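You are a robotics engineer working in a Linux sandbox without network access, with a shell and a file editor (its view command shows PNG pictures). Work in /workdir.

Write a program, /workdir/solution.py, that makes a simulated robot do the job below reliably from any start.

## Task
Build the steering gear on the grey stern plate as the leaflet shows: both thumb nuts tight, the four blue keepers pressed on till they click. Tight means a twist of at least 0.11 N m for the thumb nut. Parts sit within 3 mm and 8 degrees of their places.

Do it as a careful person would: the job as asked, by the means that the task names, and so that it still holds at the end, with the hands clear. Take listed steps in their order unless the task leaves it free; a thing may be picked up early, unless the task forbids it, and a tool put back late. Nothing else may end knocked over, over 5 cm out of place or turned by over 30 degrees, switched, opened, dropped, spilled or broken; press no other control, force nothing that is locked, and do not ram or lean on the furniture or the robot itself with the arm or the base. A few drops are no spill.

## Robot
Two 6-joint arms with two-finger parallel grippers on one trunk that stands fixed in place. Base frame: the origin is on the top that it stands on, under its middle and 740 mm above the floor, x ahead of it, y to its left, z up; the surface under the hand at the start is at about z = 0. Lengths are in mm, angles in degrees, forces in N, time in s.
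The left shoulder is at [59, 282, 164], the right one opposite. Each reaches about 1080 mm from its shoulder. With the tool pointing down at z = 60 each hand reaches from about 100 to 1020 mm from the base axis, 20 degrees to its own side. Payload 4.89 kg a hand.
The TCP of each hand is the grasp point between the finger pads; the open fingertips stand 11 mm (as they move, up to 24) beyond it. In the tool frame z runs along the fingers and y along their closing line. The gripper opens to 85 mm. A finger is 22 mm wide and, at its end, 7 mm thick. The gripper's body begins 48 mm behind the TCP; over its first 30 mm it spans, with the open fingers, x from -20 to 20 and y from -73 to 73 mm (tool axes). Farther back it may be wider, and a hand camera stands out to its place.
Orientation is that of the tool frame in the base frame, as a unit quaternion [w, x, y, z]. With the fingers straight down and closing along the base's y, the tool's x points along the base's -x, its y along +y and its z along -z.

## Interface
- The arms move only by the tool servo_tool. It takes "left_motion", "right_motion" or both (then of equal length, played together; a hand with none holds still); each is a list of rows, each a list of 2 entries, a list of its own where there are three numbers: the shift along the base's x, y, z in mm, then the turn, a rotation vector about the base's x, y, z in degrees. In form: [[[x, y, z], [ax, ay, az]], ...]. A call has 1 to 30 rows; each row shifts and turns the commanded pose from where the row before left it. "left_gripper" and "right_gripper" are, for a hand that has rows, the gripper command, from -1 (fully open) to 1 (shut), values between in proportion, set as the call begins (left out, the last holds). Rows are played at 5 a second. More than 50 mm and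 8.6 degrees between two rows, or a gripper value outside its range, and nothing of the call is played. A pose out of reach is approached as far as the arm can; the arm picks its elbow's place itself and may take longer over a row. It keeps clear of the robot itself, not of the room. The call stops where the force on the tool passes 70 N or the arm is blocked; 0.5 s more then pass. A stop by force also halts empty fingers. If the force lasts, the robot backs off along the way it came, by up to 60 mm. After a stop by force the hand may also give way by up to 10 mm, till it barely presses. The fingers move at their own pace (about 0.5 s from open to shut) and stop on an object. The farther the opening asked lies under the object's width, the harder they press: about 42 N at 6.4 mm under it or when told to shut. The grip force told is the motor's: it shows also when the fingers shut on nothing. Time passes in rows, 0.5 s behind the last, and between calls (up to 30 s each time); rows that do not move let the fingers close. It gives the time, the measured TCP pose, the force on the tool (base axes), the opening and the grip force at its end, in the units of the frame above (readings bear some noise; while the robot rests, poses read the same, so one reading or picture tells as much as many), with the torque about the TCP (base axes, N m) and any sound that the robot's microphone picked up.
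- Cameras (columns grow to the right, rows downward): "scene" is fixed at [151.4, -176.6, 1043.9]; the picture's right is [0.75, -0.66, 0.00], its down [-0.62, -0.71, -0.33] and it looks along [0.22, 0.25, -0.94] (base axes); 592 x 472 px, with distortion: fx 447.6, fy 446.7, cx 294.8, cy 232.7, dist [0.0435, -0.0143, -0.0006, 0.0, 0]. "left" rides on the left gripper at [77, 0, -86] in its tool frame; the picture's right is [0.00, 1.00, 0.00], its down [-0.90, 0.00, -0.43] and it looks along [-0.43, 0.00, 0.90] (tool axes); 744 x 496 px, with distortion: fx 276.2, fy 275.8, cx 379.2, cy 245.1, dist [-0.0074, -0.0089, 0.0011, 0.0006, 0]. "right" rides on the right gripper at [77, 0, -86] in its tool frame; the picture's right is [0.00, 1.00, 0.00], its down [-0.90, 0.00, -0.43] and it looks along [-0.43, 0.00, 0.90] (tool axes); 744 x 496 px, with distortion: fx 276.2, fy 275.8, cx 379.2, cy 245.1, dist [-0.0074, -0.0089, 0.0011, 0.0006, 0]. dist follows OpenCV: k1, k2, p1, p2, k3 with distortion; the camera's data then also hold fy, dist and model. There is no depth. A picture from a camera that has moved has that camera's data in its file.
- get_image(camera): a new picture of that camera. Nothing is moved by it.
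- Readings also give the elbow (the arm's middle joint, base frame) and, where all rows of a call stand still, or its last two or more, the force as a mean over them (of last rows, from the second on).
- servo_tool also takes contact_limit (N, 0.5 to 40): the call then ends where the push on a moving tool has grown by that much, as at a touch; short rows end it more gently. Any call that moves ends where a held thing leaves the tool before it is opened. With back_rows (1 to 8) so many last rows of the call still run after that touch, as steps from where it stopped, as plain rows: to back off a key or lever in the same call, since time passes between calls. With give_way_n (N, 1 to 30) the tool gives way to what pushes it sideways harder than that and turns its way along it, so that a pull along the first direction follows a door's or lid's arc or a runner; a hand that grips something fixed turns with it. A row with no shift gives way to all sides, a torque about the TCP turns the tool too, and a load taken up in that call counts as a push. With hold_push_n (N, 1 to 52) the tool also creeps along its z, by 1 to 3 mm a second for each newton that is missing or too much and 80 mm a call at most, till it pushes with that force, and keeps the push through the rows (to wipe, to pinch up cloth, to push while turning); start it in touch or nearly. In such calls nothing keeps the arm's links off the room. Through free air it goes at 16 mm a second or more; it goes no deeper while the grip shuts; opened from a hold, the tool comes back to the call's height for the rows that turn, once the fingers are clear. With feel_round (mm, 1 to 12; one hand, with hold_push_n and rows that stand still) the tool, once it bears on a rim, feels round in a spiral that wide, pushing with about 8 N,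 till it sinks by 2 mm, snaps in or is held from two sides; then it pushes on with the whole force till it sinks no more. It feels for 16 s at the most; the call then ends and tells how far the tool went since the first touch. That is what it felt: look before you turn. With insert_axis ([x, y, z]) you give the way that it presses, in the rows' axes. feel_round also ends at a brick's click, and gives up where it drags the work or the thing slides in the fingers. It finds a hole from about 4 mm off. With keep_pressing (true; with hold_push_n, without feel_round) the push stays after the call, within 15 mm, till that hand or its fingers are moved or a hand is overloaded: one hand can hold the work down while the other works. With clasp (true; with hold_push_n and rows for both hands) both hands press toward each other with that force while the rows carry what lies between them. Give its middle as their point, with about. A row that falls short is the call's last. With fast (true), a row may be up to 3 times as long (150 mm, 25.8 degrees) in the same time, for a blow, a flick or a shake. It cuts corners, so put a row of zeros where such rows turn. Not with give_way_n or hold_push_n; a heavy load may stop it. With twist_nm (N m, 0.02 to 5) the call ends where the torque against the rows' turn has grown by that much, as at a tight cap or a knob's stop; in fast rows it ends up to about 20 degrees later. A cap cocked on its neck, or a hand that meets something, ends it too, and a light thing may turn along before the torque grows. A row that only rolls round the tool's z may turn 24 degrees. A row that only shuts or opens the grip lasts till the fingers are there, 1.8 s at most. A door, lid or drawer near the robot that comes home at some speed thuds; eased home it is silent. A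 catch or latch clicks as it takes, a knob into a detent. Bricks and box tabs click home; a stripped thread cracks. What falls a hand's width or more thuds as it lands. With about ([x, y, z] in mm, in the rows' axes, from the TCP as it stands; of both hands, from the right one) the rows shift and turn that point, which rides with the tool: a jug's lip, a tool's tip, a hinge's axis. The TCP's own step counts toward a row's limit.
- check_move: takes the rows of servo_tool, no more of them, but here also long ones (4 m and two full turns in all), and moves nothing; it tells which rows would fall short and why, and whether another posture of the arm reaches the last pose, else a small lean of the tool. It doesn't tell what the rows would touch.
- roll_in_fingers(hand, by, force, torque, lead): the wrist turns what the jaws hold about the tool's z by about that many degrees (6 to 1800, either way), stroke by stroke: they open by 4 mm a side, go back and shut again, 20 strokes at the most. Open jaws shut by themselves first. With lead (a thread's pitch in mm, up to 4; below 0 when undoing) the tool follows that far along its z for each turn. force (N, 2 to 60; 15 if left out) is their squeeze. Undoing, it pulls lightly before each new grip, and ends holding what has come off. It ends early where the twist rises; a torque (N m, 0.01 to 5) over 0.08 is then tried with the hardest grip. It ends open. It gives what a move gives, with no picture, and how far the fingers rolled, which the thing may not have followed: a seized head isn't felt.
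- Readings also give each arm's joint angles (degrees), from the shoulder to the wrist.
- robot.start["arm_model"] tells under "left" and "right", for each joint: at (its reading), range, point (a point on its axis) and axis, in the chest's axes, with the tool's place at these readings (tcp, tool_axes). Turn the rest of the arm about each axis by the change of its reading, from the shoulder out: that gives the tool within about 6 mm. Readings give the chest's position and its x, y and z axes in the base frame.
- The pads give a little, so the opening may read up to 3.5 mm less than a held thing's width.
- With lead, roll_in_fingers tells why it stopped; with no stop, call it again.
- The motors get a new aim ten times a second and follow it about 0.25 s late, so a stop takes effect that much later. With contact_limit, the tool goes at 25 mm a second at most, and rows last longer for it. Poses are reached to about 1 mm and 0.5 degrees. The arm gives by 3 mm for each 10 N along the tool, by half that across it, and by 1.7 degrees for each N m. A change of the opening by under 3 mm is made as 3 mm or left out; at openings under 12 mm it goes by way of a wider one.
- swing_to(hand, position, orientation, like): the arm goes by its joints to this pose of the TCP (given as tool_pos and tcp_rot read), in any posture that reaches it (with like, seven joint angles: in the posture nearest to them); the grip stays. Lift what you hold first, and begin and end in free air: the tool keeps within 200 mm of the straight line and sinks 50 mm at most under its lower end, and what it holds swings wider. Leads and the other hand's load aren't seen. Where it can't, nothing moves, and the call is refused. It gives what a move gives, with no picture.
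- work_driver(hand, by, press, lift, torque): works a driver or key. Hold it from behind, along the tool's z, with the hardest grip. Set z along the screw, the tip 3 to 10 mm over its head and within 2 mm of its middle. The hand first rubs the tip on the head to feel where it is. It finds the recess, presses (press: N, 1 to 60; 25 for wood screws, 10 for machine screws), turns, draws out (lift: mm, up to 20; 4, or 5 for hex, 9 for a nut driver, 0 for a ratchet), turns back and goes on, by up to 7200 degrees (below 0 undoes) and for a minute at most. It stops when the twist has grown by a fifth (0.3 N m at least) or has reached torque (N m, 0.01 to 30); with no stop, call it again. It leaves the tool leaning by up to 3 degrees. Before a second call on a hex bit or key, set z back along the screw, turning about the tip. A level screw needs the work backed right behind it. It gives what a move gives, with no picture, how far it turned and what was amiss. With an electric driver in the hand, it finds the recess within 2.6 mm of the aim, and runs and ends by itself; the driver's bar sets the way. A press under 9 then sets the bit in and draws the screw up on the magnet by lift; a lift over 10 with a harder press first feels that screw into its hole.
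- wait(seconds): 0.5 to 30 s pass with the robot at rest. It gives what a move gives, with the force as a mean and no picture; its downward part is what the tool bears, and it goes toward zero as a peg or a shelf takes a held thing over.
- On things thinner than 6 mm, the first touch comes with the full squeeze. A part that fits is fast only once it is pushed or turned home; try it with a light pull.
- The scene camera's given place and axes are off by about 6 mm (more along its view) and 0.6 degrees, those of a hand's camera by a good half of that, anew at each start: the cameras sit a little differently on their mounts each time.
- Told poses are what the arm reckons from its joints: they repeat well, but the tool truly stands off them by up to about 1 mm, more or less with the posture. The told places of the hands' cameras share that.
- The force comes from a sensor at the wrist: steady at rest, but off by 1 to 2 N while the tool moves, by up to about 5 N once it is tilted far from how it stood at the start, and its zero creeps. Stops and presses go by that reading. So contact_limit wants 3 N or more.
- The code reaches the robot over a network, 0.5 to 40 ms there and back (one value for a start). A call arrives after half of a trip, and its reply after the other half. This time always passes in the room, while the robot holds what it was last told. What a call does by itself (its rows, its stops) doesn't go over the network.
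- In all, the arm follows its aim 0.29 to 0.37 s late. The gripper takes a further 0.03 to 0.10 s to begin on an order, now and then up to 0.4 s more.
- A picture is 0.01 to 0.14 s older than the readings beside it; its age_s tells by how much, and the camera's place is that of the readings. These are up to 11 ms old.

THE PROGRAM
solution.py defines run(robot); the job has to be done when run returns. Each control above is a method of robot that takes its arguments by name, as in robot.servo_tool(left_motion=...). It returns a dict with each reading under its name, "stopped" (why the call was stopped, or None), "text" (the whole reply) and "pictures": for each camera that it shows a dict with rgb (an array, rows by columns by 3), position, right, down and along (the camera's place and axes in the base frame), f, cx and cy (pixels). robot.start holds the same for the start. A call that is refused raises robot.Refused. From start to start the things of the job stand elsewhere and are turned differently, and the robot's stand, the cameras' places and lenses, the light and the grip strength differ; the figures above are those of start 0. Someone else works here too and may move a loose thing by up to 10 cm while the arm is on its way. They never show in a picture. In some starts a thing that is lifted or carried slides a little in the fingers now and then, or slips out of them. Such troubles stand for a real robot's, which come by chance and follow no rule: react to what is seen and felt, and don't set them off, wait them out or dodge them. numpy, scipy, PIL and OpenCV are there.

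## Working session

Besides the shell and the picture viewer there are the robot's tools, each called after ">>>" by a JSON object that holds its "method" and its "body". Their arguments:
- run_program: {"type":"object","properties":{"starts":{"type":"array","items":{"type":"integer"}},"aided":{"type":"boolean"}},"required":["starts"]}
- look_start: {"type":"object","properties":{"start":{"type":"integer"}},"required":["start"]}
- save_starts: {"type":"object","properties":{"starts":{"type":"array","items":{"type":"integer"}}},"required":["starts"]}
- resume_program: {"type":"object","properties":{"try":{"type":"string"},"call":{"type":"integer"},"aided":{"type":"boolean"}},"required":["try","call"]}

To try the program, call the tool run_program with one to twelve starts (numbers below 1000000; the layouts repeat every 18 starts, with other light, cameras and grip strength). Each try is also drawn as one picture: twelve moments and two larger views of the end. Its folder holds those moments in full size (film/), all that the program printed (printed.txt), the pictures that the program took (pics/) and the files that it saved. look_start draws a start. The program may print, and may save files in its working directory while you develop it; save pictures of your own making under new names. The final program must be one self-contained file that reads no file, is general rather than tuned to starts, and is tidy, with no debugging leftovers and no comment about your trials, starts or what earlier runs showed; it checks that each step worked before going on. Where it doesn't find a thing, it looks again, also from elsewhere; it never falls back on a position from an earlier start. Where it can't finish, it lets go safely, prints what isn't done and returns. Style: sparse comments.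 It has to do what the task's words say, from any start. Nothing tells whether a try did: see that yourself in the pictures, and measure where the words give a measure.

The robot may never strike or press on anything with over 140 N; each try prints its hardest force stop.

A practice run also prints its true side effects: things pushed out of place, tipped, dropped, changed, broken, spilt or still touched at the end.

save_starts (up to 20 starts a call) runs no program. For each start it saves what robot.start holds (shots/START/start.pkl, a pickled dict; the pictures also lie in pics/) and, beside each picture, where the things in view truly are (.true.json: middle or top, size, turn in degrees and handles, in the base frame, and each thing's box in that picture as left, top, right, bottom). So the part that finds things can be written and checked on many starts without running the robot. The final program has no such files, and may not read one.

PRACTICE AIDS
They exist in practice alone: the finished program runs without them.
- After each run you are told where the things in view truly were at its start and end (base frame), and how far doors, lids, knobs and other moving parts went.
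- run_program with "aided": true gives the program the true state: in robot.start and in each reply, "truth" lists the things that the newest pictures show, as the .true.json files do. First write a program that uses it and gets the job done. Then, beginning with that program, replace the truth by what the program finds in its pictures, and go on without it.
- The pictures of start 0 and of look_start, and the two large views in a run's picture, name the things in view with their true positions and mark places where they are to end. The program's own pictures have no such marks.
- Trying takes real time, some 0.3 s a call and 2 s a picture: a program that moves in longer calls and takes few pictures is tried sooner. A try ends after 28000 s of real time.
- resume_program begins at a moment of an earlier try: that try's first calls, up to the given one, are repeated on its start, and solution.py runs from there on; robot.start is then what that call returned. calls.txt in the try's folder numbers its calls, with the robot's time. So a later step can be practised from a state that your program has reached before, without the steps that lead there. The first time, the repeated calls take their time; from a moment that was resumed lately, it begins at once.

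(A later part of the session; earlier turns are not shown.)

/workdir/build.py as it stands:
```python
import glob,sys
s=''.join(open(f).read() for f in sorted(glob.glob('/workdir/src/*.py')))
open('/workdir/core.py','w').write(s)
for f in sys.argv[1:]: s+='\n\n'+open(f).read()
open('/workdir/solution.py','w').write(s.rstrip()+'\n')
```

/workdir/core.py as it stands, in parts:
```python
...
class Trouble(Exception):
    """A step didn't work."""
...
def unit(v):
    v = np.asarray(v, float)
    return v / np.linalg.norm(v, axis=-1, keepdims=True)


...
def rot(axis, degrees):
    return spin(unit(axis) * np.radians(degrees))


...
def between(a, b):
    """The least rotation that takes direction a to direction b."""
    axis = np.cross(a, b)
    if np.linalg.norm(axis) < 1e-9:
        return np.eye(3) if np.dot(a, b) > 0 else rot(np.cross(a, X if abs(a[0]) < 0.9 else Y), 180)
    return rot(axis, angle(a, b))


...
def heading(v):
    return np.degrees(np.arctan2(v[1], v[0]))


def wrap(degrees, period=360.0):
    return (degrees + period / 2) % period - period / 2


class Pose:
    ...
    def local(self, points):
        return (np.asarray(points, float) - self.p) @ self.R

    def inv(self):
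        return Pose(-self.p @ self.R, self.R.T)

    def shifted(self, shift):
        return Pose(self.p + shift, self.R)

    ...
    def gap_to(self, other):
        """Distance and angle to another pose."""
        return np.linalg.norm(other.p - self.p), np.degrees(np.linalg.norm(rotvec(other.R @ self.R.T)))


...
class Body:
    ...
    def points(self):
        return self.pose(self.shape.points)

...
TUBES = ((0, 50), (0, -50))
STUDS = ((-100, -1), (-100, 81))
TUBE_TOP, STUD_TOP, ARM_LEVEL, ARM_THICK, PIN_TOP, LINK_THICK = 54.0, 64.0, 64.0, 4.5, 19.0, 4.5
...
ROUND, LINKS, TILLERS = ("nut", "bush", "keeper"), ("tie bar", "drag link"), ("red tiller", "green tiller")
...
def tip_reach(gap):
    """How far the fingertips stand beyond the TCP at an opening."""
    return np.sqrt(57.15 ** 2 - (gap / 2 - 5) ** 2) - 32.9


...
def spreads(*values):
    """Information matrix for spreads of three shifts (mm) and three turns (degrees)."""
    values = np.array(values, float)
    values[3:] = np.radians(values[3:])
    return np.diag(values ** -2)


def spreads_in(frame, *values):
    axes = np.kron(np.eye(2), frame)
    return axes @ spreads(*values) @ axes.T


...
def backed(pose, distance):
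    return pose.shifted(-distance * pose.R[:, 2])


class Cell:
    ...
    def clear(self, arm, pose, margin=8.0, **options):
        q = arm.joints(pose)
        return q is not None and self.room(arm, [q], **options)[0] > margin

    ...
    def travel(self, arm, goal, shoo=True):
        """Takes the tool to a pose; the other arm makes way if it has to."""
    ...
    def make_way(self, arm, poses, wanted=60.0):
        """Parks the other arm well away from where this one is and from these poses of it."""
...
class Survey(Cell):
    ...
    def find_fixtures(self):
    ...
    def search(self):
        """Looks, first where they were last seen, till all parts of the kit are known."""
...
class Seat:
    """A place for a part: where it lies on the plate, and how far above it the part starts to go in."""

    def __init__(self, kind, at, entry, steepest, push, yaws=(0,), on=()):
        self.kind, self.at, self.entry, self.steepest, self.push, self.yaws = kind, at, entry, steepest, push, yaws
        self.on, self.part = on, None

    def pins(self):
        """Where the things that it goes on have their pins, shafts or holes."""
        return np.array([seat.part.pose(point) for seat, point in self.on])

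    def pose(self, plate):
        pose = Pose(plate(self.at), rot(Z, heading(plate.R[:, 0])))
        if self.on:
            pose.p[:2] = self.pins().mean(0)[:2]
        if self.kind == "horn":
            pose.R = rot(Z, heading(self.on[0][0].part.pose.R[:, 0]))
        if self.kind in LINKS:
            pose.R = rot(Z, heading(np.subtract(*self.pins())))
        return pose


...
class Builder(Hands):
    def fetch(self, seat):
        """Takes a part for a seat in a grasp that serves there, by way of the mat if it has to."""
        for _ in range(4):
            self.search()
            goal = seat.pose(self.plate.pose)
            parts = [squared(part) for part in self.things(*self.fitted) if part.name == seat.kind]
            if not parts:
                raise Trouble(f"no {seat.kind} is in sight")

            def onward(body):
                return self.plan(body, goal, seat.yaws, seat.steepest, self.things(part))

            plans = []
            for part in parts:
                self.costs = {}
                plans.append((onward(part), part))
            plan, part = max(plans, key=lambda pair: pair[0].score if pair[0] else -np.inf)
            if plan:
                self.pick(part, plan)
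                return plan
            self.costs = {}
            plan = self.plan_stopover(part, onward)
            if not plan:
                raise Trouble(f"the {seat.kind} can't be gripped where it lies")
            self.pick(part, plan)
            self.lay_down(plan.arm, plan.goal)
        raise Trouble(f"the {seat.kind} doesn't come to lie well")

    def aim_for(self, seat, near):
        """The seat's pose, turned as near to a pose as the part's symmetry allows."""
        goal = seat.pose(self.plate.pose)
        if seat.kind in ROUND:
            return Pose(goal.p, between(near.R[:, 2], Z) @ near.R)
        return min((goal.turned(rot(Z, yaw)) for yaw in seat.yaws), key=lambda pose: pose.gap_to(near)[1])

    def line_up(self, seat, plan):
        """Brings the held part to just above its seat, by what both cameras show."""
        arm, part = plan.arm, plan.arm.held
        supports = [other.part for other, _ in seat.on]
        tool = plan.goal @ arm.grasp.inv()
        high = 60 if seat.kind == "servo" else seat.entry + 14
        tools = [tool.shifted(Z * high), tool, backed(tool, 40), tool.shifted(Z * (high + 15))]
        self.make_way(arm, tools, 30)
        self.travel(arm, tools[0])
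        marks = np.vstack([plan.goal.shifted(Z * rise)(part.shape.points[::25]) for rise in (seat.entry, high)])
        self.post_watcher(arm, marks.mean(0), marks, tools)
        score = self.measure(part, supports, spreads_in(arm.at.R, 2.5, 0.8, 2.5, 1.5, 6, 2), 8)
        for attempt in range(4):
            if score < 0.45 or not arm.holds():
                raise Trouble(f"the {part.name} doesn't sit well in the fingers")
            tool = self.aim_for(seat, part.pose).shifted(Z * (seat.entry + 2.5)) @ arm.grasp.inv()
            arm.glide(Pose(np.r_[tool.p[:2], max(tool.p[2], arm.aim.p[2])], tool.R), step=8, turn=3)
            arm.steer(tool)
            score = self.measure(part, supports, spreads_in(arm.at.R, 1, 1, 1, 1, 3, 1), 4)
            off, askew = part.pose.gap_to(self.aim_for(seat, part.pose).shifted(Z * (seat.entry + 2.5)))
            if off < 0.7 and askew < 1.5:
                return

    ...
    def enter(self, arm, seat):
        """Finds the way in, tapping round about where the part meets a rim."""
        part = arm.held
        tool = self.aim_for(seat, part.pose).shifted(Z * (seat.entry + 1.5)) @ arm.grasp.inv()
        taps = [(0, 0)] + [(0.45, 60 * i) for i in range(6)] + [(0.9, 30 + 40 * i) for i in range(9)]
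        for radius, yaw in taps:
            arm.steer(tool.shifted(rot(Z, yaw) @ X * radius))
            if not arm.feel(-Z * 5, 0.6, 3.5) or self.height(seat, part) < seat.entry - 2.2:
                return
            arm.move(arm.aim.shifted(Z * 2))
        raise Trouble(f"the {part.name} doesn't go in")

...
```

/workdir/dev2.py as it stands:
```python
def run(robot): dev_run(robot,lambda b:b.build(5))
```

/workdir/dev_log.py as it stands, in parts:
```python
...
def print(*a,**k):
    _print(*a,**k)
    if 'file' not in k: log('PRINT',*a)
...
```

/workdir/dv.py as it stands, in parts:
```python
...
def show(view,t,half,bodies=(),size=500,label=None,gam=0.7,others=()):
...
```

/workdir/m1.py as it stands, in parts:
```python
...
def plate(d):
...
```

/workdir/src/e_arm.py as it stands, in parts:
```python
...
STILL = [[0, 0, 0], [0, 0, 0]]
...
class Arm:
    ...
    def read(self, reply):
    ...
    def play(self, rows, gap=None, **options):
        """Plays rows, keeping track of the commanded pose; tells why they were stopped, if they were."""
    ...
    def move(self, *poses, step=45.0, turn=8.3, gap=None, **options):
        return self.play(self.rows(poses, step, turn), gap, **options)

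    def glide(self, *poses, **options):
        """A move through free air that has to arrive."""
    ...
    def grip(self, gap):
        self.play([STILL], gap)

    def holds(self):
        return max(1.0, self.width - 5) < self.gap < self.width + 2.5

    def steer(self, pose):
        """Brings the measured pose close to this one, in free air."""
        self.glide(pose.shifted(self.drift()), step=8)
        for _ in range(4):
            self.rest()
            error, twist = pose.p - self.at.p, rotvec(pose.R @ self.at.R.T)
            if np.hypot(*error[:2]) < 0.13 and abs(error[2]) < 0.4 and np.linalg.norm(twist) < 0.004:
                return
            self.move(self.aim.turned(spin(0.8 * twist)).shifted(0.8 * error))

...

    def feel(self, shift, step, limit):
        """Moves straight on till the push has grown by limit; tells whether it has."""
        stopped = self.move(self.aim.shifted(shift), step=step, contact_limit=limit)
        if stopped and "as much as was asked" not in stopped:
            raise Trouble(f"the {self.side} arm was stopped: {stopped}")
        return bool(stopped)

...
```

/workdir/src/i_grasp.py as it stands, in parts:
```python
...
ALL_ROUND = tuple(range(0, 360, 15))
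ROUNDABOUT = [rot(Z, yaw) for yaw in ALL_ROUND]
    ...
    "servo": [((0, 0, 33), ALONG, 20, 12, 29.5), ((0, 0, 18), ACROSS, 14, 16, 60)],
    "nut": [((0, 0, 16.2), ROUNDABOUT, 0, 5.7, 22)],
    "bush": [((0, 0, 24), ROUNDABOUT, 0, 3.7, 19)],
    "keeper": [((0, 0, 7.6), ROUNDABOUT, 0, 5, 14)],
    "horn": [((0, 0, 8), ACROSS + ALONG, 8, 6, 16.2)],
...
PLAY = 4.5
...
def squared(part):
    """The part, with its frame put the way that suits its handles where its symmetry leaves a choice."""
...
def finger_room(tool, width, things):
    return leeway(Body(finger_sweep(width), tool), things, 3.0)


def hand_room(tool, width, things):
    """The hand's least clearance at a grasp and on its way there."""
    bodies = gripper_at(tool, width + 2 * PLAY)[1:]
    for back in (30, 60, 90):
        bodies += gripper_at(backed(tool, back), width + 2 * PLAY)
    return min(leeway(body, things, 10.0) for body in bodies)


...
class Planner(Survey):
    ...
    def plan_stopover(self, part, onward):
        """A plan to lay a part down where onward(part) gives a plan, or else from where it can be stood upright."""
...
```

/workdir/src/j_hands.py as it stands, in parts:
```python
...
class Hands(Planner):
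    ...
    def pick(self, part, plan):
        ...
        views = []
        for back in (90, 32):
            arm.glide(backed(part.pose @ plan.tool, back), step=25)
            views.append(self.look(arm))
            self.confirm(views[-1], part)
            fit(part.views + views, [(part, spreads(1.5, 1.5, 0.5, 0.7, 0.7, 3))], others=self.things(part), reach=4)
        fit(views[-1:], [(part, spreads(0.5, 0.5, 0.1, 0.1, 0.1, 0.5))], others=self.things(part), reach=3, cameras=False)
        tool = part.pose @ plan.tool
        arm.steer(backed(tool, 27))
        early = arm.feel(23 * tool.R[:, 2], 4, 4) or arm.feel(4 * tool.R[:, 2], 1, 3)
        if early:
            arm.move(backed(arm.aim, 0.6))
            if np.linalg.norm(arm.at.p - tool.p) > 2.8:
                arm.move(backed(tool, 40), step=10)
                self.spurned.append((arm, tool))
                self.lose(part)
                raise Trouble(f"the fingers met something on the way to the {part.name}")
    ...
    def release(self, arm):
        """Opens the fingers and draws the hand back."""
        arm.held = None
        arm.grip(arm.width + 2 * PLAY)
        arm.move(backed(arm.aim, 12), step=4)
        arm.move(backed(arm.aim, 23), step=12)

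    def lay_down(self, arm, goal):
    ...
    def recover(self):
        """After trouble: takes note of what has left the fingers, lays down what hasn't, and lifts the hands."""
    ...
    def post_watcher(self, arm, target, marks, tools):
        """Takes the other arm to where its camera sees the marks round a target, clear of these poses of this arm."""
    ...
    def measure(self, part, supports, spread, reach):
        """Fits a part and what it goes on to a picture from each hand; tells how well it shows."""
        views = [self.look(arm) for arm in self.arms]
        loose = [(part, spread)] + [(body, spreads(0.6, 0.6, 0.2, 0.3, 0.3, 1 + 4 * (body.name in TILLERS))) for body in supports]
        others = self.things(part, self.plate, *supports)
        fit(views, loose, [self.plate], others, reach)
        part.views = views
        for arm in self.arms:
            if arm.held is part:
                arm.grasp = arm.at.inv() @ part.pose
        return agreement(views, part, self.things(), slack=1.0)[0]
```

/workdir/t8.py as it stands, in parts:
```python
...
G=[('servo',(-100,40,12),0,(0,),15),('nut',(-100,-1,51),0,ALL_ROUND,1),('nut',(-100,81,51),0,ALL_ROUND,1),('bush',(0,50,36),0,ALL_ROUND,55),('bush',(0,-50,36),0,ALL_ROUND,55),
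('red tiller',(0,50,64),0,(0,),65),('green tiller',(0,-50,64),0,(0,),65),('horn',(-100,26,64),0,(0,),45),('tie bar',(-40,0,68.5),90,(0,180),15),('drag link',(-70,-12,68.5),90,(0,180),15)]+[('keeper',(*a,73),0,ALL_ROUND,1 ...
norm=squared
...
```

```bash
cd /workdir && python3 - <<'EOF'
import re
s=open('src/e_arm.py').read()
a=s.index('    def steer(self, pose):'); b=s.index('    def feel(self')
s=s[:a]+'''    def zigzag(self):
        """Shifts that come down on a place from side to side, which keeps the joints from sticking short of it."""
        across = unit(np.cross(Z, self.aim.p - self.base))
        return [side * across + up * Z for side, up in ((2, 6), (-1.5, 4.5), (1, 3), (-0.6, 1.5), (0, 0))]

    def steer(self, poses):
        """Goes through the poses, and once more if the last was missed."""
        self.glide(*poses, step=8, turn=3)
        error = (poses[-1].p - self.at.p) * (1, 1, 0)
        if np.linalg.norm(error) > 0.25:
            self.glide(*[pose.shifted(0.6 * error) for pose in poses], step=8, turn=3)

    def roll(self, degrees, pace, gap, rise=0.0, **options):
        """Sets the fingers, then turns the upright tool clockwise; tells whether that was stopped."""
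        first = np.clip(degrees, -min(pace, 8), min(pace, 8))
        count = int(np.ceil(abs(degrees - first) / pace))
        rows = [STILL, [[0, 0, round(rise, 1)], [0, 0, round(-first, 1)]]]
        rows += [[[0, 0, 0], [0, 0, round((first - degrees) / count, 1)]] for _ in range(count)]
        return self.play(rows, gap, **options)

'''+s[b:]
open('src/e_arm.py','w').write(s)
s=open('src/j_hands.py').read()
s=s.replace("arm.steer(backed(tool, 27))","arm.glide(backed(tool, 27), step=8)")
s=s.replace("spreads(0.6, 0.6, 0.2, 0.3, 0.3, 1 + 4 * (body.name in TILLERS))","spreads(0.6, 0.6, 0.3, 0.6, 0.6, 1 + 4 * (body.name in TILLERS))")
open('src/j_hands.py','w').write(s)
s=open('src/i_grasp.py').read()
s=s.replace('"keeper": [((0, 0, 7.6), ROUNDABOUT, 0, 5, 14)]','"keeper": [((0, 0, 8.6), ROUNDABOUT, 0, 4, 14)]')
s=s.replace('"nut": [((0, 0, 16.2), ROUNDABOUT, 0, 5.7, 22)]','"nut": [((0, 0, 17), ROUNDABOUT, 0, 5, 22)]')
open('src/i_grasp.py','w').write(s)
EOF
cat > src/k_build.py <<'EOF'


# ---------------------------------------------------------------- building

TAPS = [rot(Z, yaw) @ X * radius for radius, count in ((0, 1), (0.5, 6), (1.0, 11)) for yaw in np.arange(count) * 360 / count]
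LINK_DIP = 5.0
NUT_GRIP_LEVEL = 66.5


class Seat:
    """A place for a part: where it lies on the plate, and how far above it the part starts to go in."""

    def __init__(self, kind, at, entry, steepest, push, yaws=(0,), on=()):
        self.kind, self.at, self.entry, self.steepest, self.push, self.yaws = kind, at, entry, steepest, push, yaws
        self.on, self.part = on, None

    def supports(self):
        return [seat.part for seat, _ in self.on]

    def pins(self):
        """Where the things that it goes on have their pins, shafts or holes."""
        return np.array([seat.part.pose(point) for seat, point in self.on])

    def pose(self, plate):
        pose = Pose(plate(self.at), rot(Z, heading(plate.R[:, 0])))
        if self.on:
            pose.p[:2] = self.pins().mean(0)[:2]
        if self.kind == "horn":
            pose.R = rot(Z, heading(self.supports()[0].pose.R[:, 0]))
        if self.kind in LINKS:
            pose.R = rot(Z, heading(np.subtract(*self.pins())))
        return pose


def leaflet_steps():
    servo = Seat("servo", (-100, 40, 12), 15.5, 22, 8)
    nuts = [Seat("nut", (*at, 52), 12, 2, 0, ALL_ROUND) for at in STUDS]
    bushes = [Seat("bush", (*at, 35.6), 18, 12, 12, ALL_ROUND) for at in TUBES]
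    red, green = [Seat(kind, (*at, ARM_LEVEL), 32.5, 65, 5, on=[(bush, (0, 0, 28))])
                  for kind, at, bush in zip(TILLERS, TUBES, bushes)]
    horn = Seat("horn", (-100, 26, ARM_LEVEL), 12, 12, 12, on=[(servo, (0, -14, 64))])
    pins = [(red, (-40, 0, 17)), (green, (-40, 0, 17)), (green, (-70, 0, 17)), (horn, (30, 0, 17))]
    level = ARM_LEVEL + ARM_THICK
    links = [Seat("tie bar", (-40, 0, level), 14.5, 12, 4, (0, 180), pins[:2]),
             Seat("drag link", (-70, -12, level), 14.5, 12, 4, (0, 180), pins[2:])]
    keepers = [Seat("keeper", (0, 0, level + LINK_THICK), 10, 12, 33, ALL_ROUND, [pin]) for pin in pins]
    return [servo, *nuts, *bushes, red, green, horn, *links, *keepers]


class Builder(Hands):
    def fetch(self, seat):
        """Takes a part for a seat in a grasp that serves there, by way of the mat if it has to."""
        for _ in range(4):
            self.search()
            goal = seat.pose(self.plate.pose)
            parts = [squared(part) for part in self.things(*self.fitted) if part.name == seat.kind]
            if not parts:
                raise Trouble(f"no {seat.kind} is in sight")

            def onward(body):
                return self.plan(body, goal, seat.yaws, seat.steepest, self.things(part))

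            plans = []
            for part in parts:
                self.costs = {}
                plans.append((onward(part), part))
            plan, part = max(plans, key=lambda pair: pair[0].score if pair[0] else -np.inf)
            if plan:
                self.pick(part, plan)
                return plan
            self.costs = {}
            plan = self.plan_stopover(part, onward)
            if not plan:
                raise Trouble(f"the {seat.kind} can't be gripped where it lies")
            self.pick(part, plan)
            self.lay_down(plan.arm, plan.goal)
        raise Trouble(f"the {seat.kind} doesn't come to lie well")

    def aim_for(self, seat, near):
        """The seat's pose, turned as near to a pose as the part's symmetry allows."""
        goal = seat.pose(self.plate.pose)
        if seat.kind in ROUND:
            return Pose(goal.p, between(near.R[:, 2], Z) @ near.R)
        return min((goal.turned(rot(Z, yaw)) for yaw in seat.yaws), key=lambda pose: pose.gap_to(near)[1])

    def height(self, seat, part):
        return part.pose.p[2] - self.plate.pose(seat.at)[2]

    def line_up(self, seat, plan):
        """Brings the held part to just above its seat, by what both cameras show."""
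        arm, part = plan.arm, plan.arm.held
        tool = plan.goal @ arm.grasp.inv()
        high = 60 if seat.kind == "servo" else seat.entry + 14
        tools = [tool.shifted(Z * high), tool, backed(tool, 40), tool.shifted(Z * (high + 15))]
        self.make_way(arm, tools, 30)
        self.travel(arm, tools[0])
        marks = np.vstack([plan.goal.shifted(Z * rise)(part.shape.points[::25]) for rise in (seat.entry, high)])
        self.post_watcher(arm, marks.mean(0), marks, tools)
        score = self.measure(part, seat.supports(), spreads_in(arm.at.R, 2.5, 0.8, 2.5, 1.5, 6, 2), 8)
        for _ in range(4):
            if score < 0.45 or not arm.holds():
                raise Trouble(f"the {part.name} doesn't sit well in the fingers")
            tool = self.aim_for(seat, part.pose).shifted(Z * (seat.entry + 3)) @ arm.grasp.inv()
            arm.glide(Pose(np.r_[tool.p[:2], max(tool.p[2], arm.aim.p[2])], tool.R), tool, step=8, turn=3)
            score = self.measure(part, seat.supports(), spreads_in(arm.at.R, 1, 1, 1, 1, 3, 1), 4)
            off, askew = part.pose.gap_to(self.aim_for(seat, part.pose).shifted(Z * (seat.entry + 3)))
            if off < 1.5 and askew < 1.5:
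                return

    def tap_in(self, arm, place, tip=(0, 0, 0), lift=1.0):
        """Taps round about till the held part's tip goes in; place(shift) is its pose with the tip so far off the rim."""
        part, rim = arm.held, place(0 * Z)(tip)[2]
        for offset in TAPS:
            arm.steer([place(offset + 1.5 * Z + shift * (1, 1, lift)) @ arm.grasp.inv() for shift in arm.zigzag()])
            arm.feel(-Z * 5.5, 0.7, 5)
            if part.pose(tip)[2] < rim - 2:
                return
            arm.move(arm.aim.shifted(Z * 2.5))
        raise Trouble(f"the {part.name} doesn't go in")

    def enter(self, arm, seat):
        self.tap_in(arm, self.aim_for(seat, arm.held.pose).shifted(Z * seat.entry).shifted)

    def hook_on(self, arm, seat):
        """Puts a link's first eye on its pin, swings that tiller till the second eye is over its own, and lowers it."""
        part, tiller = arm.held, seat.supports()[0]
        level = self.aim_for(seat, part.pose)
        first, second = seat.pins()
        first[2] = second[2] = level.p[2] + seat.entry
        eye = X * (part.shape.high[0] - 7) * np.sign(level.local(first)[0])
        length = 2 * np.linalg.norm(eye)

        def spanning(a, b):
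            R = between(level.R @ eye, a - b) @ level.R
            return Pose(a - R @ eye, R)

        def swing(target):
            turns = np.arange(-20, 20, 0.02)
            spoke = (first - tiller.pose.p) * (1, 1, 0)
            pins = first + np.outer(np.cos(np.radians(turns)) - 1, spoke) + np.outer(np.sin(np.radians(turns)), np.cross(Z, spoke))
            best = np.abs(np.hypot(np.linalg.norm((pins - target)[:, :2], axis=1), LINK_DIP) - length).argmin()
            return turns[best], pins[best]

        def over_second(shift):
            return spanning(swing(second + shift)[1] + Z * (shift[2] - LINK_DIP), second + shift)

        self.tap_in(arm, spanning(first, second + Z * LINK_DIP).shifted, eye)
        self.tap_in(arm, over_second, -eye, lift=0)
        turn, pin = swing(second)
        for body in self.fitted:
            if body is tiller or body.name in TILLERS and seat.kind == "drag link":
                body.pose = body.pose.turned(rot(Z, turn))
            elif body.name == "tie bar":
                body.pose = body.pose.shifted((pin - first) * 4 / 7)
        arm.move(arm.aim.turned(between(part.pose.R[:, 2], Z), part.pose(-eye * 0.6)), step=1, turn=1)

    def push_home(self, arm, seat):
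        part = arm.held
        for _ in range(5):
            arm.feel(-Z * max(0.5, self.height(seat, part) - 1), 1.5, 6)
            if self.height(seat, part) < 1.5:
                break
        arm.feel(-Z * (2 + seat.push / 3), 0.7, max(3, seat.push))

    def click_home(self, arm, most):
        """Pushes down, harder and harder, till there is a click; tells whether there was."""
        zero = arm.force[2]
        for _ in range(16):
            arm.move(arm.aim.shifted(-Z * 1.6), step=0.8)
            if "click" in arm.text:
                return True
            if arm.force[2] - zero > most:
                break
        return False

    def free_sector(self, arm, tool, width):
        """From and to which clockwise turn the open hand is clear round an upright tool pose."""
        things, ends = self.things(), []
        for step in (-4, 4):
            turn = 0
            while abs(turn) < 120:
                pose = tool.turned(rot(Z, -turn - step))
                if (finger_room(pose, width, things) < 1.5 or hand_room(pose, width, things) < 3
                        or not self.clear(arm, pose, hand=False, alone=True)):
                    break
                turn += step
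            ends.append(turn)
        return ends

    def screw(self, arm, seat):
        """Runs a nut down in strokes with a light grip, then tightens it with a hard one."""
        part, width = arm.held, arm.width
        arm.feel(-Z * 8, 0.8, 3.5)
        middle = np.r_[part.pose.p[:2], self.plate.pose.p[2] + NUT_GRIP_LEVEL + tip_reach(width)]
        tool = Pose(middle, between(arm.aim.R[:, 2], -Z) @ arm.aim.R)
        low, high = self.free_sector(arm, tool, width)
        if high - low < 30:
            raise Trouble("there is no room to turn the nut")
        self.make_way(arm, [tool.turned(rot(Z, -turn)) for turn in np.linspace(low, high, 7)], 20)
        arm.held, part.pose = None, self.aim_for(seat, part.pose)
        arm.grip(width + 2 * PLAY)
        arm.glide(tool, step=3)
        turned, firm = 0, False
        while turned < 3600:
            arm.roll(low + wrap(heading(arm.aim.R[:, 0]) - heading(tool.R[:, 0])), 23.5, width + 2 * PLAY,
                     np.clip(middle[2] - arm.aim.p[2], -3, 3))
            zero = arm.torque[2]
            if firm:
                firm = arm.roll(min(high - low, 56), 2, 0, twist_nm=0.14)
                if firm and arm.torque[2] - zero > 0.125:
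                    return
            else:
                firm = arm.roll(high - low, 23.5, width - 2, -0.8, twist_nm=0.06)
            turned += high - low
        raise Trouble("the nut doesn't get tight")

    def fit_part(self, seat):
        plan = self.fetch(seat)
        arm, part = plan.arm, plan.arm.held
        self.line_up(seat, plan)
        if seat.kind in LINKS:
            self.hook_on(arm, seat)
        else:
            self.enter(arm, seat)
        if seat.kind == "nut":
            self.screw(arm, seat)
        elif seat.kind == "keeper":
            self.click_home(arm, seat.push)
        else:
            self.push_home(arm, seat)
        arm.move(arm.at)
        self.release(arm)
        part.pose = self.aim_for(seat, part.pose)
        score = self.measure(part, seat.supports(), spreads(1, 1, 3, 1, 1, 4), 6)
        off, askew = part.pose.gap_to(self.aim_for(seat, part.pose))
        print(seat.kind, round(score, 2), round(off, 2), round(askew, 1), round(self.height(seat, part), 2))
        seat.part = part
        self.fitted.append(part)

    def build(self, count=14):
        self.find_fixtures()
        for seat in leaflet_steps()[:count]:
            for attempt in range(3):
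                try:
                    self.fit_part(seat)
                    break
                except Trouble as trouble:
                    print(trouble)
                    self.recover()
            else:
                return
EOF
echo 'def run(robot): dev_run(robot,lambda b:b.build(14))' > dev2.py
python3 build.py dev_log.py dev2.py && python3 -c "import core" && grep -n "drift\|steer" src/*.py; sed -n 1,60p t8.py
```

```text
src/a_geom.py:1:"""Builds the model boat's steering gear on the stern plate (lengths in mm, angles in degrees)."""
src/e_arm.py:157:    def steer(self, poses):
src/k_build.py:114:            arm.steer([place(offset + 1.5 * Z + shift * (1, 1, lift)) @ arm.grasp.inv() for shift in arm.zigzag()])
# offline grasp planning
from dv import *
import sys
st=load('shots/0/start.pkl')
class R: start=st; Refused=Exception
def cell(L):
    c=Planner(R); d=load(SURV[L]); P=Pose(*d['plate']); lf=Pose(d['leaflet'][0]*(1,1,0)+(0,0,5),rot(Z,heading(d['leaflet'][1][:,0]))@rot(Y,-LEAFLET_SLOPE))
    c.plate=Body(PLATE,P,'plate'); c.fixtures=[c.plate,Body(STANDS,P,'stands'),Body(RACK,P,'rack'),Body(LEAFLET,lf,'leaflet'),Body(TRUNK,Pose(),'trunk')]
    c.zones+=[block(-400,450,345,900,45,P),block(100,450,430,900,290,P)]; c.floor=75
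    c.parts=[Body(SHAPES[n],Pose(p,R_),n) for n,p,R_ in load(f'v/found{L}.pkl')]
    return c
G=[('servo',(-100,40,12),0,(0,),15),('nut',(-100,-1,51),0,ALL_ROUND,1),('nut',(-100,81,51),0,ALL_ROUND,1),('bush',(0,50,36),0,ALL_ROUND,55),('bush',(0,-50,36),0,ALL_ROUND,55),
('red tiller',(0,50,64),0,(0,),65),('green tiller',(0,-50,64),0,(0,),65),('horn',(-100,26,64),0,(0,),45),('tie bar',(-40,0,68.5),90,(0,180),15),('drag link',(-70,-12,68.5),90,(0,180),15)]+[('keeper',(*a,73),0,ALL_ROUND,11) for a in ((-40,50),(-40,-50),(-70,-50),(-70,26))]
norm=squared
if __name__=='__main__':
  for L in map(int,sys.argv[1:]):
    c=cell(L); done=[]; out=[]
    for kind,p,yaw,yaws,steep in G:
        part=[b for b in c.parts if b.name==kind and b not in done][0]
        norm(part)
        goal=c.plate.pose@Pose(p,rot(Z,yaw)); t=time.time()
        c.costs={}; on=lambda b: c.plan(b,goal,yaws,steep,c.things(part))
        pl=on(part); st_=''
        for k in range(3):
            if pl: break
            p1=c.plan_stopover(part,on)
            if not p1: break
            a,b=part.pose@p1.tool,p1.goal@p1.tool
            st_+=f"[stop {p1.arm.side[0]} {angle(a.R[:,2],-Z):.0f}/{angle(b.R[:,2],-Z):.0f} s{p1.score:.2f} r{finger_room(a,p1.width,c.things(part)):.1f} at {p1.goal.p.round()}]"
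            part.pose=p1.goal.shifted(-Z*3); norm(part); pl=on(part)
        t=time.time()-t
        if pl:
            a,b=part.pose@pl.tool,pl.goal@pl.tool; tip=pl.tool((0,0,tip_reach(pl.width)))
            if st_ or kind in TILLERS or t>4: out.append(f"{kind[:4]}{st_} {pl.arm.side[0]} {angle(a.R[:,2],-Z):.0f}/{angle(b.R[:,2],-Z):.0f} s{pl.score:.2f} {t:.0f}s")
        else: out.append(f"**{kind}{st_} NONE {t:.0f}s**")
        part.pose=goal; done.append(part)
    print('L',L,' | '.join(out),flush=True)
```

```bash
cd /workdir && sed -i 's/LINK_DIP = 5.0/LINK_DIP = 6.0/; s/if firm and arm.torque\[2\] - zero > 0.125/if firm and abs(arm.torque[2] - zero) > 0.125/' src/k_build.py && python3 build.py dev_log.py dev2.py && python3 - <<'EOF'
import ast,sys
ast.parse(open('/workdir/solution.py').read())
EOF
python3 -m pyflakes core.py 2>/dev/null | head
```

```text
(no output)
```

>>> {"method": "run_program", "body": {"starts": [0,1,3,4,7,15]}}

```text
start 0: the program ran to its end; ended at 786 s after 524 calls; force stops 0; side effects: none; picture: runs/015_start0/film.png
truly, at the start (base frame, mm): steering servo middle [166.0, -225.0, 32.0], turned -92.0 degrees; rudder bush middle [454.0, -3.0, 14.0], turned 112.0 degrees; rudder bush middle [394.0, -25.0, 14.0], turned 23.0 degrees; red tiller middle [352.0, 324.0, 7.0], turned 81.0 degrees; green tiller middle [476.0, -219.0, 7.0], turned 0.0 degrees; servo horn middle [534.0, -123.0, 10.0], turned 177.0 degrees; tie bar middle [505.0, 70.0, 14.0], turned -90.0 degrees; drag link middle [454.0, 76.0, 14.0], turned -91.0 degrees; thumb nut middle [145.0, 294.0, 11.0], turned -40.0 degrees; thumb nut middle [486.0, -61.0, 11.0], turned 154.0 degrees; link keeper middle [210.0, 134.0, 7.0], turned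 -88.0 degrees; link keeper middle [465.0, 224.0, 7.0], turned -77.0 degrees; link keeper middle [374.0, -244.0, 7.0], turned 174.0 degrees; link keeper middle [436.0, 175.0, 7.0], turned -3.0 degrees; leaflet middle [667.0, 31.0, 133.0], turned -89.0 degrees; fore deck middle [535.0, 441.0, 9.0], turned -90.0 degrees
truly, at the end (base frame, mm): steering servo middle [270.0, 110.0, 45.0], turned -90.0 degrees; rudder bush middle [454.0, -3.0, 14.0], turned 112.0 degrees; rudder bush middle [394.0, -25.0, 14.0], turned 23.0 degrees; red tiller middle [352.0, 324.0, 7.0], turned 81.0 degrees; green tiller middle [476.0, -219.0, 7.0], turned 0.0 degrees; servo horn middle [534.0, -123.0, 10.0], turned 177.0 degrees; tie bar middle [505.0, 70.0, 14.0], turned -90.0 degrees; drag link middle [454.0, 76.0, 14.0], turned -91.0 degrees; thumb nut middle [270.0, 151.0, 64.0], turned 29.0 degrees; thumb nut middle [270.0, 69.0, 63.0], turned -153.0 degrees; link keeper middle [210.0, 134.0, 7.0], turned -88.0 degrees; link keeper middle [465.0, 224.0, 7.0], turned -77.0 degrees; link keeper middle [374.0, -244.0, 7.0], turned 174.0 degrees; link keeper middle [436.0, 175.0, 7.0], turned -3.0 degrees; fore deck middle [535.0, 441.0, 9.0], turned -90.0 degrees; aft deck middle [405.0, 445.0, 16.0], turned -90.0 degrees
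servo 0.83 0.59 0.3 0.43
the nut isn't where it was
nut 0.82 0.72 2.4 0.13
the nut doesn't get tight
the left arm didn't arrive: None
the left arm didn't arrive: None
calls 524 time 786.0 cpu 101

start 1: the program ran to its end; ended at 866 s after 578 calls; force stops 0; side effects: none; picture: runs/015_start1/film.png
truly, at the start (base frame, mm): steering servo middle [166.0, -190.0, 32.0], turned 36.0 degrees; rudder bush middle [150.0, -52.0, 14.0], turned 163.0 degrees; rudder bush middle [202.0, -123.0, 14.0], turned 2.0 degrees; red tiller middle [220.0, 98.0, 10.0], turned -12.0 degrees; green tiller middle [370.0, -303.0, 7.0], turned -149.0 degrees; servo horn middle [462.0, -69.0, 10.0], turned 27.0 degrees; tie bar middle [506.0, 49.0, 14.0], turned -92.0 degrees; drag link middle [455.0, 70.0, 15.0], turned -90.0 degrees; thumb nut middle [401.0, 197.0, 11.0], turned 0.0 degrees; thumb nut middle [530.0, -102.0, 11.0], turned 98.0 degrees; link keeper middle [516.0, 229.0, 7.0], turned -139.0 degrees; link keeper middle [170.0, 265.0, 7.0], turned 57.0 degrees; link keeper middle [421.0, -13.0, 7.0], turned 129.0 degrees; link keeper middle [456.0, -8.0, 7.0], turned -80.0 degrees; leaflet middle [667.0, 57.0, 133.0], turned -89.0 degrees; fore deck middle [535.0, 441.0, 9.0], turned -90.0 degrees
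truly, at the end (base frame, mm): steering servo middle [270.0, 110.0, 45.0], turned -90.0 degrees; rudder bush middle [150.0, -52.0, 14.0], turned 163.0 degrees; rudder bush middle [202.0, -123.0, 14.0], turned 2.0 degrees; red tiller middle [220.0, 98.0, 10.0], turned -12.0 degrees; green tiller middle [370.0, -303.0, 7.0], turned -149.0 degrees; servo horn middle [462.0, -69.0, 10.0], turned 27.0 degrees; tie bar middle [506.0, 49.0, 14.0], turned -92.0 degrees; drag link middle [455.0, 70.0, 15.0], turned -90.0 degrees; thumb nut middle [270.0, 151.0, 63.0], turned 38.0 degrees; thumb nut middle [270.0, 69.0, 63.0], turned 151.0 degrees; link keeper middle [516.0, 229.0, 7.0], turned -139.0 degrees; link keeper middle [170.0, 265.0, 7.0], turned 57.0 degrees; link keeper middle [421.0, -13.0, 7.0], turned 129.0 degrees; link keeper middle [456.0, -8.0, 7.0], turned -80.0 degrees; leaflet middle [667.0, 57.0, 133.0], turned -89.0 degrees; aft deck middle [405.0, 445.0, 16.0], turned -90.0 degrees
servo 0.85 0.42 0.4 0.41
the nut isn't where it was
the nut isn't in the fingers
nut 0.87 0.58 2.4 -0.01
the nut doesn't get tight
the left arm didn't arrive: None
the left arm didn't arrive: None
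calls 578 time 866.4 cpu 108

start 3: the program ran to its end; ended at 941 s after 618 calls; force stops 0; side effects: none; picture: runs/015_start3/film.png
truly, at the start (base frame, mm): steering servo middle [512.0, -255.0, 32.0], turned 52.0 degrees; rudder bush middle [268.0, -54.0, 8.0], turned -161.0 degrees; rudder bush middle [385.0, -102.0, 18.0], turned 132.0 degrees; red tiller middle [118.0, 190.0, 7.0], turned 148.0 degrees; green tiller middle [159.0, -18.0, 7.0], turned 152.0 degrees; servo horn middle [211.0, -157.0, 10.0], turned 11.0 degrees; tie bar middle [517.0, 63.0, 14.0], turned -90.0 degrees; drag link middle [455.0, 70.0, 15.0], turned -90.0 degrees; thumb nut middle [413.0, 58.0, 12.0], turned -178.0 degrees; thumb nut middle [157.0, -121.0, 11.0], turned -111.0 degrees; link keeper middle [396.0, 166.0, 7.0], turned 30.0 degrees; link keeper middle [177.0, 119.0, 7.0], turned 24.0 degrees; link keeper middle [427.0, -235.0, 7.0], turned 37.0 degrees; link keeper middle [487.0, 245.0, 7.0], turned -156.0 degrees; leaflet middle [656.0, 29.0, 133.0], turned -94.0 degrees
truly, at the end (base frame, mm): steering servo middle [270.0, 110.0, 45.0], turned -90.0 degrees; rudder bush middle [268.0, -54.0, 8.0], turned -161.0 degrees; rudder bush middle [385.0, -102.0, 18.0], turned 132.0 degrees; red tiller middle [118.0, 190.0, 7.0], turned 148.0 degrees; green tiller middle [159.0, -18.0, 7.0], turned 152.0 degrees; servo horn middle [211.0, -157.0, 10.0], turned 11.0 degrees; tie bar middle [517.0, 63.0, 14.0], turned -90.0 degrees; drag link middle [455.0, 70.0, 15.0], turned -90.0 degrees; thumb nut middle [270.0, 151.0, 63.0], turned 127.0 degrees; thumb nut middle [270.0, 69.0, 63.0], turned -106.0 degrees; link keeper middle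 [396.0, 166.0, 7.0], turned 30.0 degrees; link keeper middle [177.0, 119.0, 7.0], turned 24.0 degrees; link keeper middle [427.0, -235.0, 7.0], turned 37.0 degrees; link keeper middle [487.0, 245.0, 7.0], turned -156.0 degrees; wheelhouse roof middle [280.0, 390.0, 12.0], turned -90.0 degrees; aft deck middle [405.0, 446.0, 16.0], turned -90.0 degrees
servo 0.81 0.71 0.3 0.54
nut 0.84 0.73 2.5 0.14
the nut doesn't get tight
the left arm didn't arrive: None
no nut is in sight
calls 618 time 941.2 cpu 133

start 4: the program ran to its end; ended at 688 s after 431 calls; force stops 10, the hardest at 106 N; side effects: none; picture: runs/015_start4/film.png
truly, at the start (base frame, mm): steering servo middle [449.0, -257.0, 32.0], turned -95.0 degrees; rudder bush middle [403.0, 122.0, 14.0], turned 5.0 degrees; rudder bush middle [293.0, -198.0, 18.0], turned -60.0 degrees; red tiller middle [84.0, 214.0, 7.0], turned 102.0 degrees; green tiller middle [234.0, -338.0, 7.0], turned 20.0 degrees; servo horn middle [126.0, 21.0, 10.0], turned -179.0 degrees; tie bar middle [447.0, -24.0, 14.0], turned -99.0 degrees; drag link middle [405.0, -30.0, 15.0], turned -90.0 degrees; thumb nut middle [200.0, 86.0, 11.0], turned 157.0 degrees; thumb nut middle [420.0, -154.0, 11.0], turned -106.0 degrees; link keeper middle [358.0, 241.0, 7.0], turned 119.0 degrees; link keeper middle [402.0, 221.0, 7.0], turned -147.0 degrees; link keeper middle [354.0, -314.0, 7.0], turned -118.0 degrees; leaflet middle [591.0, -106.0, 133.0], turned -89.0 degrees; fore deck middle [485.0, 341.0, 9.0], turned -90.0 degrees; aft deck middle [355.0, 345.0, 16.0], turned -90.0 degrees
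truly, at the end (base frame, mm): steering servo middle [220.0, 10.0, 45.0], turned -90.0 degrees; rudder bush middle [403.0, 122.0, 14.0], turned 5.0 degrees; rudder bush middle [293.0, -198.0, 18.0], turned -60.0 degrees; red tiller middle [84.0, 214.0, 7.0], turned 102.0 degrees; green tiller middle [234.0, -338.0, 7.0], turned 20.0 degrees; servo horn middle [126.0, 21.0, 10.0], turned -179.0 degrees; tie bar middle [447.0, -24.0, 14.0], turned -99.0 degrees; drag link middle [405.0, -30.0, 15.0], turned -90.0 degrees; thumb nut middle [220.0, 51.0, 64.0], turned 109.0 degrees; thumb nut middle [220.0, -31.0, 63.0], turned -64.0 degrees; link keeper middle [358.0, 241.0, 7.0], turned 119.0 degrees; link keeper middle [354.0, -314.0, 7.0], turned -118.0 degrees; link keeper middle [72.0, -169.0, 7.0], turned -170.0 degrees; wheelhouse roof middle [230.0, 290.0, 12.0], turned -90.0 degrees; leaflet middle [591.0, -106.0, 133.0], turned -89.0 degrees; aft deck middle [355.0, 345.0, 16.0], turned -90.0 degrees
servo 0.86 0.69 0.4 0.65
nut 0.83 0.41 1.4 -0.0
the nut doesn't get tight
the left arm didn't arrive: None
 goals[np.argmin(costs)])
    ~~~~~~~~~~~~~^^^^^^^^^^^^^^^^^^^^^^^^^^^^^^
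  File "solution.py", line 1589, in lay_down
    self.travel(arm, tool.shifted(Z * 25))
    ~~~~~~~~~~~^^^^^^^^^^^^^^^^^^^^^^^^^^^
  File "solution.py", line 866, in travel
    return arm.glide(*thinned(arm.aim, route))
           ~~~~~~~~~^^^^^^^^^^^^^^^^^^^^^^^^^^
  File "solution.py", line 697, in glide
    raise Trouble(f"the {self.side} arm didn't arrive: {stopped}")
<run_path>.Trouble: the left arm didn't arrive: stopped in row 3 (left hand): the held thing left the tool; the commanded pose is now the measured one

calls 431 time 687.6 cpu 90

start 7: the program ran to its end; ended at 1656 s after 1179 calls; force stops 0; side effects: none; picture: runs/015_start7/film.png
truly, at the start (base frame, mm): steering servo middle [235.0, -338.0, 32.0], turned 21.0 degrees; rudder bush middle [217.0, 90.0, 14.0], turned -137.0 degrees; rudder bush middle [517.0, -215.0, 14.0], turned 171.0 degrees; red tiller middle [515.0, 240.0, 7.0], turned -60.0 degrees; green tiller middle [359.0, -75.0, 13.0], turned 31.0 degrees; servo horn middle [436.0, -221.0, 10.0], turned -129.0 degrees; tie bar middle [538.0, 74.0, 3.0], turned -86.0 degrees; drag link middle [460.0, 71.0, 15.0], turned -93.0 degrees; thumb nut middle [149.0, -14.0, 11.0], turned -108.0 degrees; thumb nut middle [248.0, -181.0, 10.0], turned 0.0 degrees; link keeper middle [608.0, 280.0, 7.0], turned 82.0 degrees; link keeper middle [498.0, -1.0, 7.0], turned -21.0 degrees; link keeper middle [203.0, -174.0, 7.0], turned -27.0 degrees; link keeper middle [495.0, -107.0, 7.0], turned -85.0 degrees; leaflet middle [664.0, -29.0, 133.0], turned -91.0 degrees
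truly, at the end (base frame, mm): steering servo middle [270.0, 110.0, 45.0], turned -90.0 degrees; rudder bush middle [370.0, 20.0, 50.0], turned -160.0 degrees; rudder bush middle [369.0, 120.0, 50.0], turned -135.0 degrees; red tiller middle [350.0, 120.0, 57.0], turned -89.0 degrees; green tiller middle [335.0, 19.0, 57.0], turned -88.0 degrees; servo horn middle [287.0, 95.0, 75.0], turned -94.0 degrees; tie bar middle [329.0, 69.0, 71.0], turned -90.0 degrees; drag link middle [300.0, 56.0, 70.0], turned -91.0 degrees; thumb nut middle [270.0, 69.0, 63.0], turned -117.0 degrees; thumb nut middle [270.0, 151.0, 63.0], turned 107.0 degrees; link keeper middle [329.0, 120.0, 81.0], turned 35.0 degrees; link keeper middle [302.0, 31.0, 19.0], turned 44.0 degrees; link keeper middle [306.0, 94.0, 77.0], turned -57.0 degrees; link keeper middle [329.0, 19.0, 80.0], turned -25.0 degrees; leaflet middle [664.0, -29.0, 133.0], turned -91.0 degrees; wheelhouse roof middle [280.0, 390.0, 12.0], turned -90.0 degrees
the left arm didn't arrive: stopped in row 5 (left hand): the held thing left the tool; the commanded pose is now the measured one
servo 0.82 0.29 0.3 0.23
nut 0.82 0.55 1.6 -0.35
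nut 0.91 4.43 1.2 -4.03
bush 0.87 0.73 0.4 -0.08
bush 0.82 0.35 1.2 0.23
the red tiller doesn't go in
red tiller 0.84 0.25 0.5 -0.08
green tiller 0.83 0.49 3.2 0.35
horn 0.91 0.16 1.1 -0.11
tie bar 0.94 0.72 1.4 -0.5
drag link 0.91 1.58 2.2 -1.56
keeper 0.34 5.27 0.3 -3.93
keeper 0.9 0.86 2.2 -0.74
keeper 0.87 1.72 1.6 -1.68
keeper 0.45 2.62 1.0 0.78
calls 1179 time 1655.8 cpu 145

start 15: the program ran to its end; ended at 649 s after 504 calls; force stops 0; side effects: none; picture: runs/015_start15/film.png
truly, at the start (base frame, mm): steering servo middle [156.0, -142.0, 32.0], turned -84.0 degrees; rudder bush middle [317.0, 213.0, 18.0], turned 162.0 degrees; rudder bush middle [353.0, -261.0, 14.0], turned 23.0 degrees; red tiller middle [165.0, 25.0, 9.0], turned -22.0 degrees; green tiller middle [266.0, -79.0, 13.0], turned 76.0 degrees; servo horn middle [109.0, -182.0, 10.0], turned 174.0 degrees; tie bar middle [484.0, -36.0, 3.0], turned -90.0 degrees; drag link middle [405.0, 20.0, 15.0], turned -90.0 degrees; thumb nut middle [555.0, 226.0, 11.0], turned 155.0 degrees; thumb nut middle [257.0, 131.0, 12.0], turned -173.0 degrees; link keeper middle [410.0, 285.0, 7.0], turned 95.0 degrees; link keeper middle [410.0, 120.0, 7.0], turned 166.0 degrees; link keeper middle [340.0, -403.0, 7.0], turned -142.0 degrees; link keeper middle [431.0, -245.0, 7.0], turned 12.0 degrees; leaflet middle [609.0, -36.0, 133.0], turned -91.0 degrees
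truly, at the end (base frame, mm): steering servo middle [112.0, -152.0, 15.0], turned -94.0 degrees; rudder bush middle [317.0, 213.0, 18.0], turned 162.0 degrees; rudder bush middle [353.0, -261.0, 14.0], turned 23.0 degrees; red tiller middle [165.0, 25.0, 9.0], turned -22.0 degrees; green tiller middle [266.0, -79.0, 13.0], turned 76.0 degrees; servo horn middle [44.0, -191.0, 10.0], turned -58.0 degrees; tie bar middle [484.0, -36.0, 3.0], turned -90.0 degrees; drag link middle [405.0, 20.0, 15.0], turned -90.0 degrees; thumb nut middle [555.0, 226.0, 11.0], turned 155.0 degrees; thumb nut middle [257.0, 131.0, 12.0], turned -173.0 degrees; link keeper middle [410.0, 285.0, 7.0], turned 95.0 degrees; link keeper middle [410.0, 120.0, 7.0], turned 166.0 degrees; link keeper middle [340.0, -403.0, 7.0], turned -142.0 degrees; link keeper middle [431.0, -245.0, 7.0], turned 12.0 degrees; wheelhouse roof middle [230.0, 340.0, 12.0], turned -90.0 degrees; wheelhouse middle [230.0, 430.0, 22.0], turned -90.0 degrees
the left arm didn't arrive: stopped in row 3 (left hand): the held thing left the tool; the commanded pose is now the measured one
no servo is in sight
no servo is in sight
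calls 504 time 649.1 cpu 151
```

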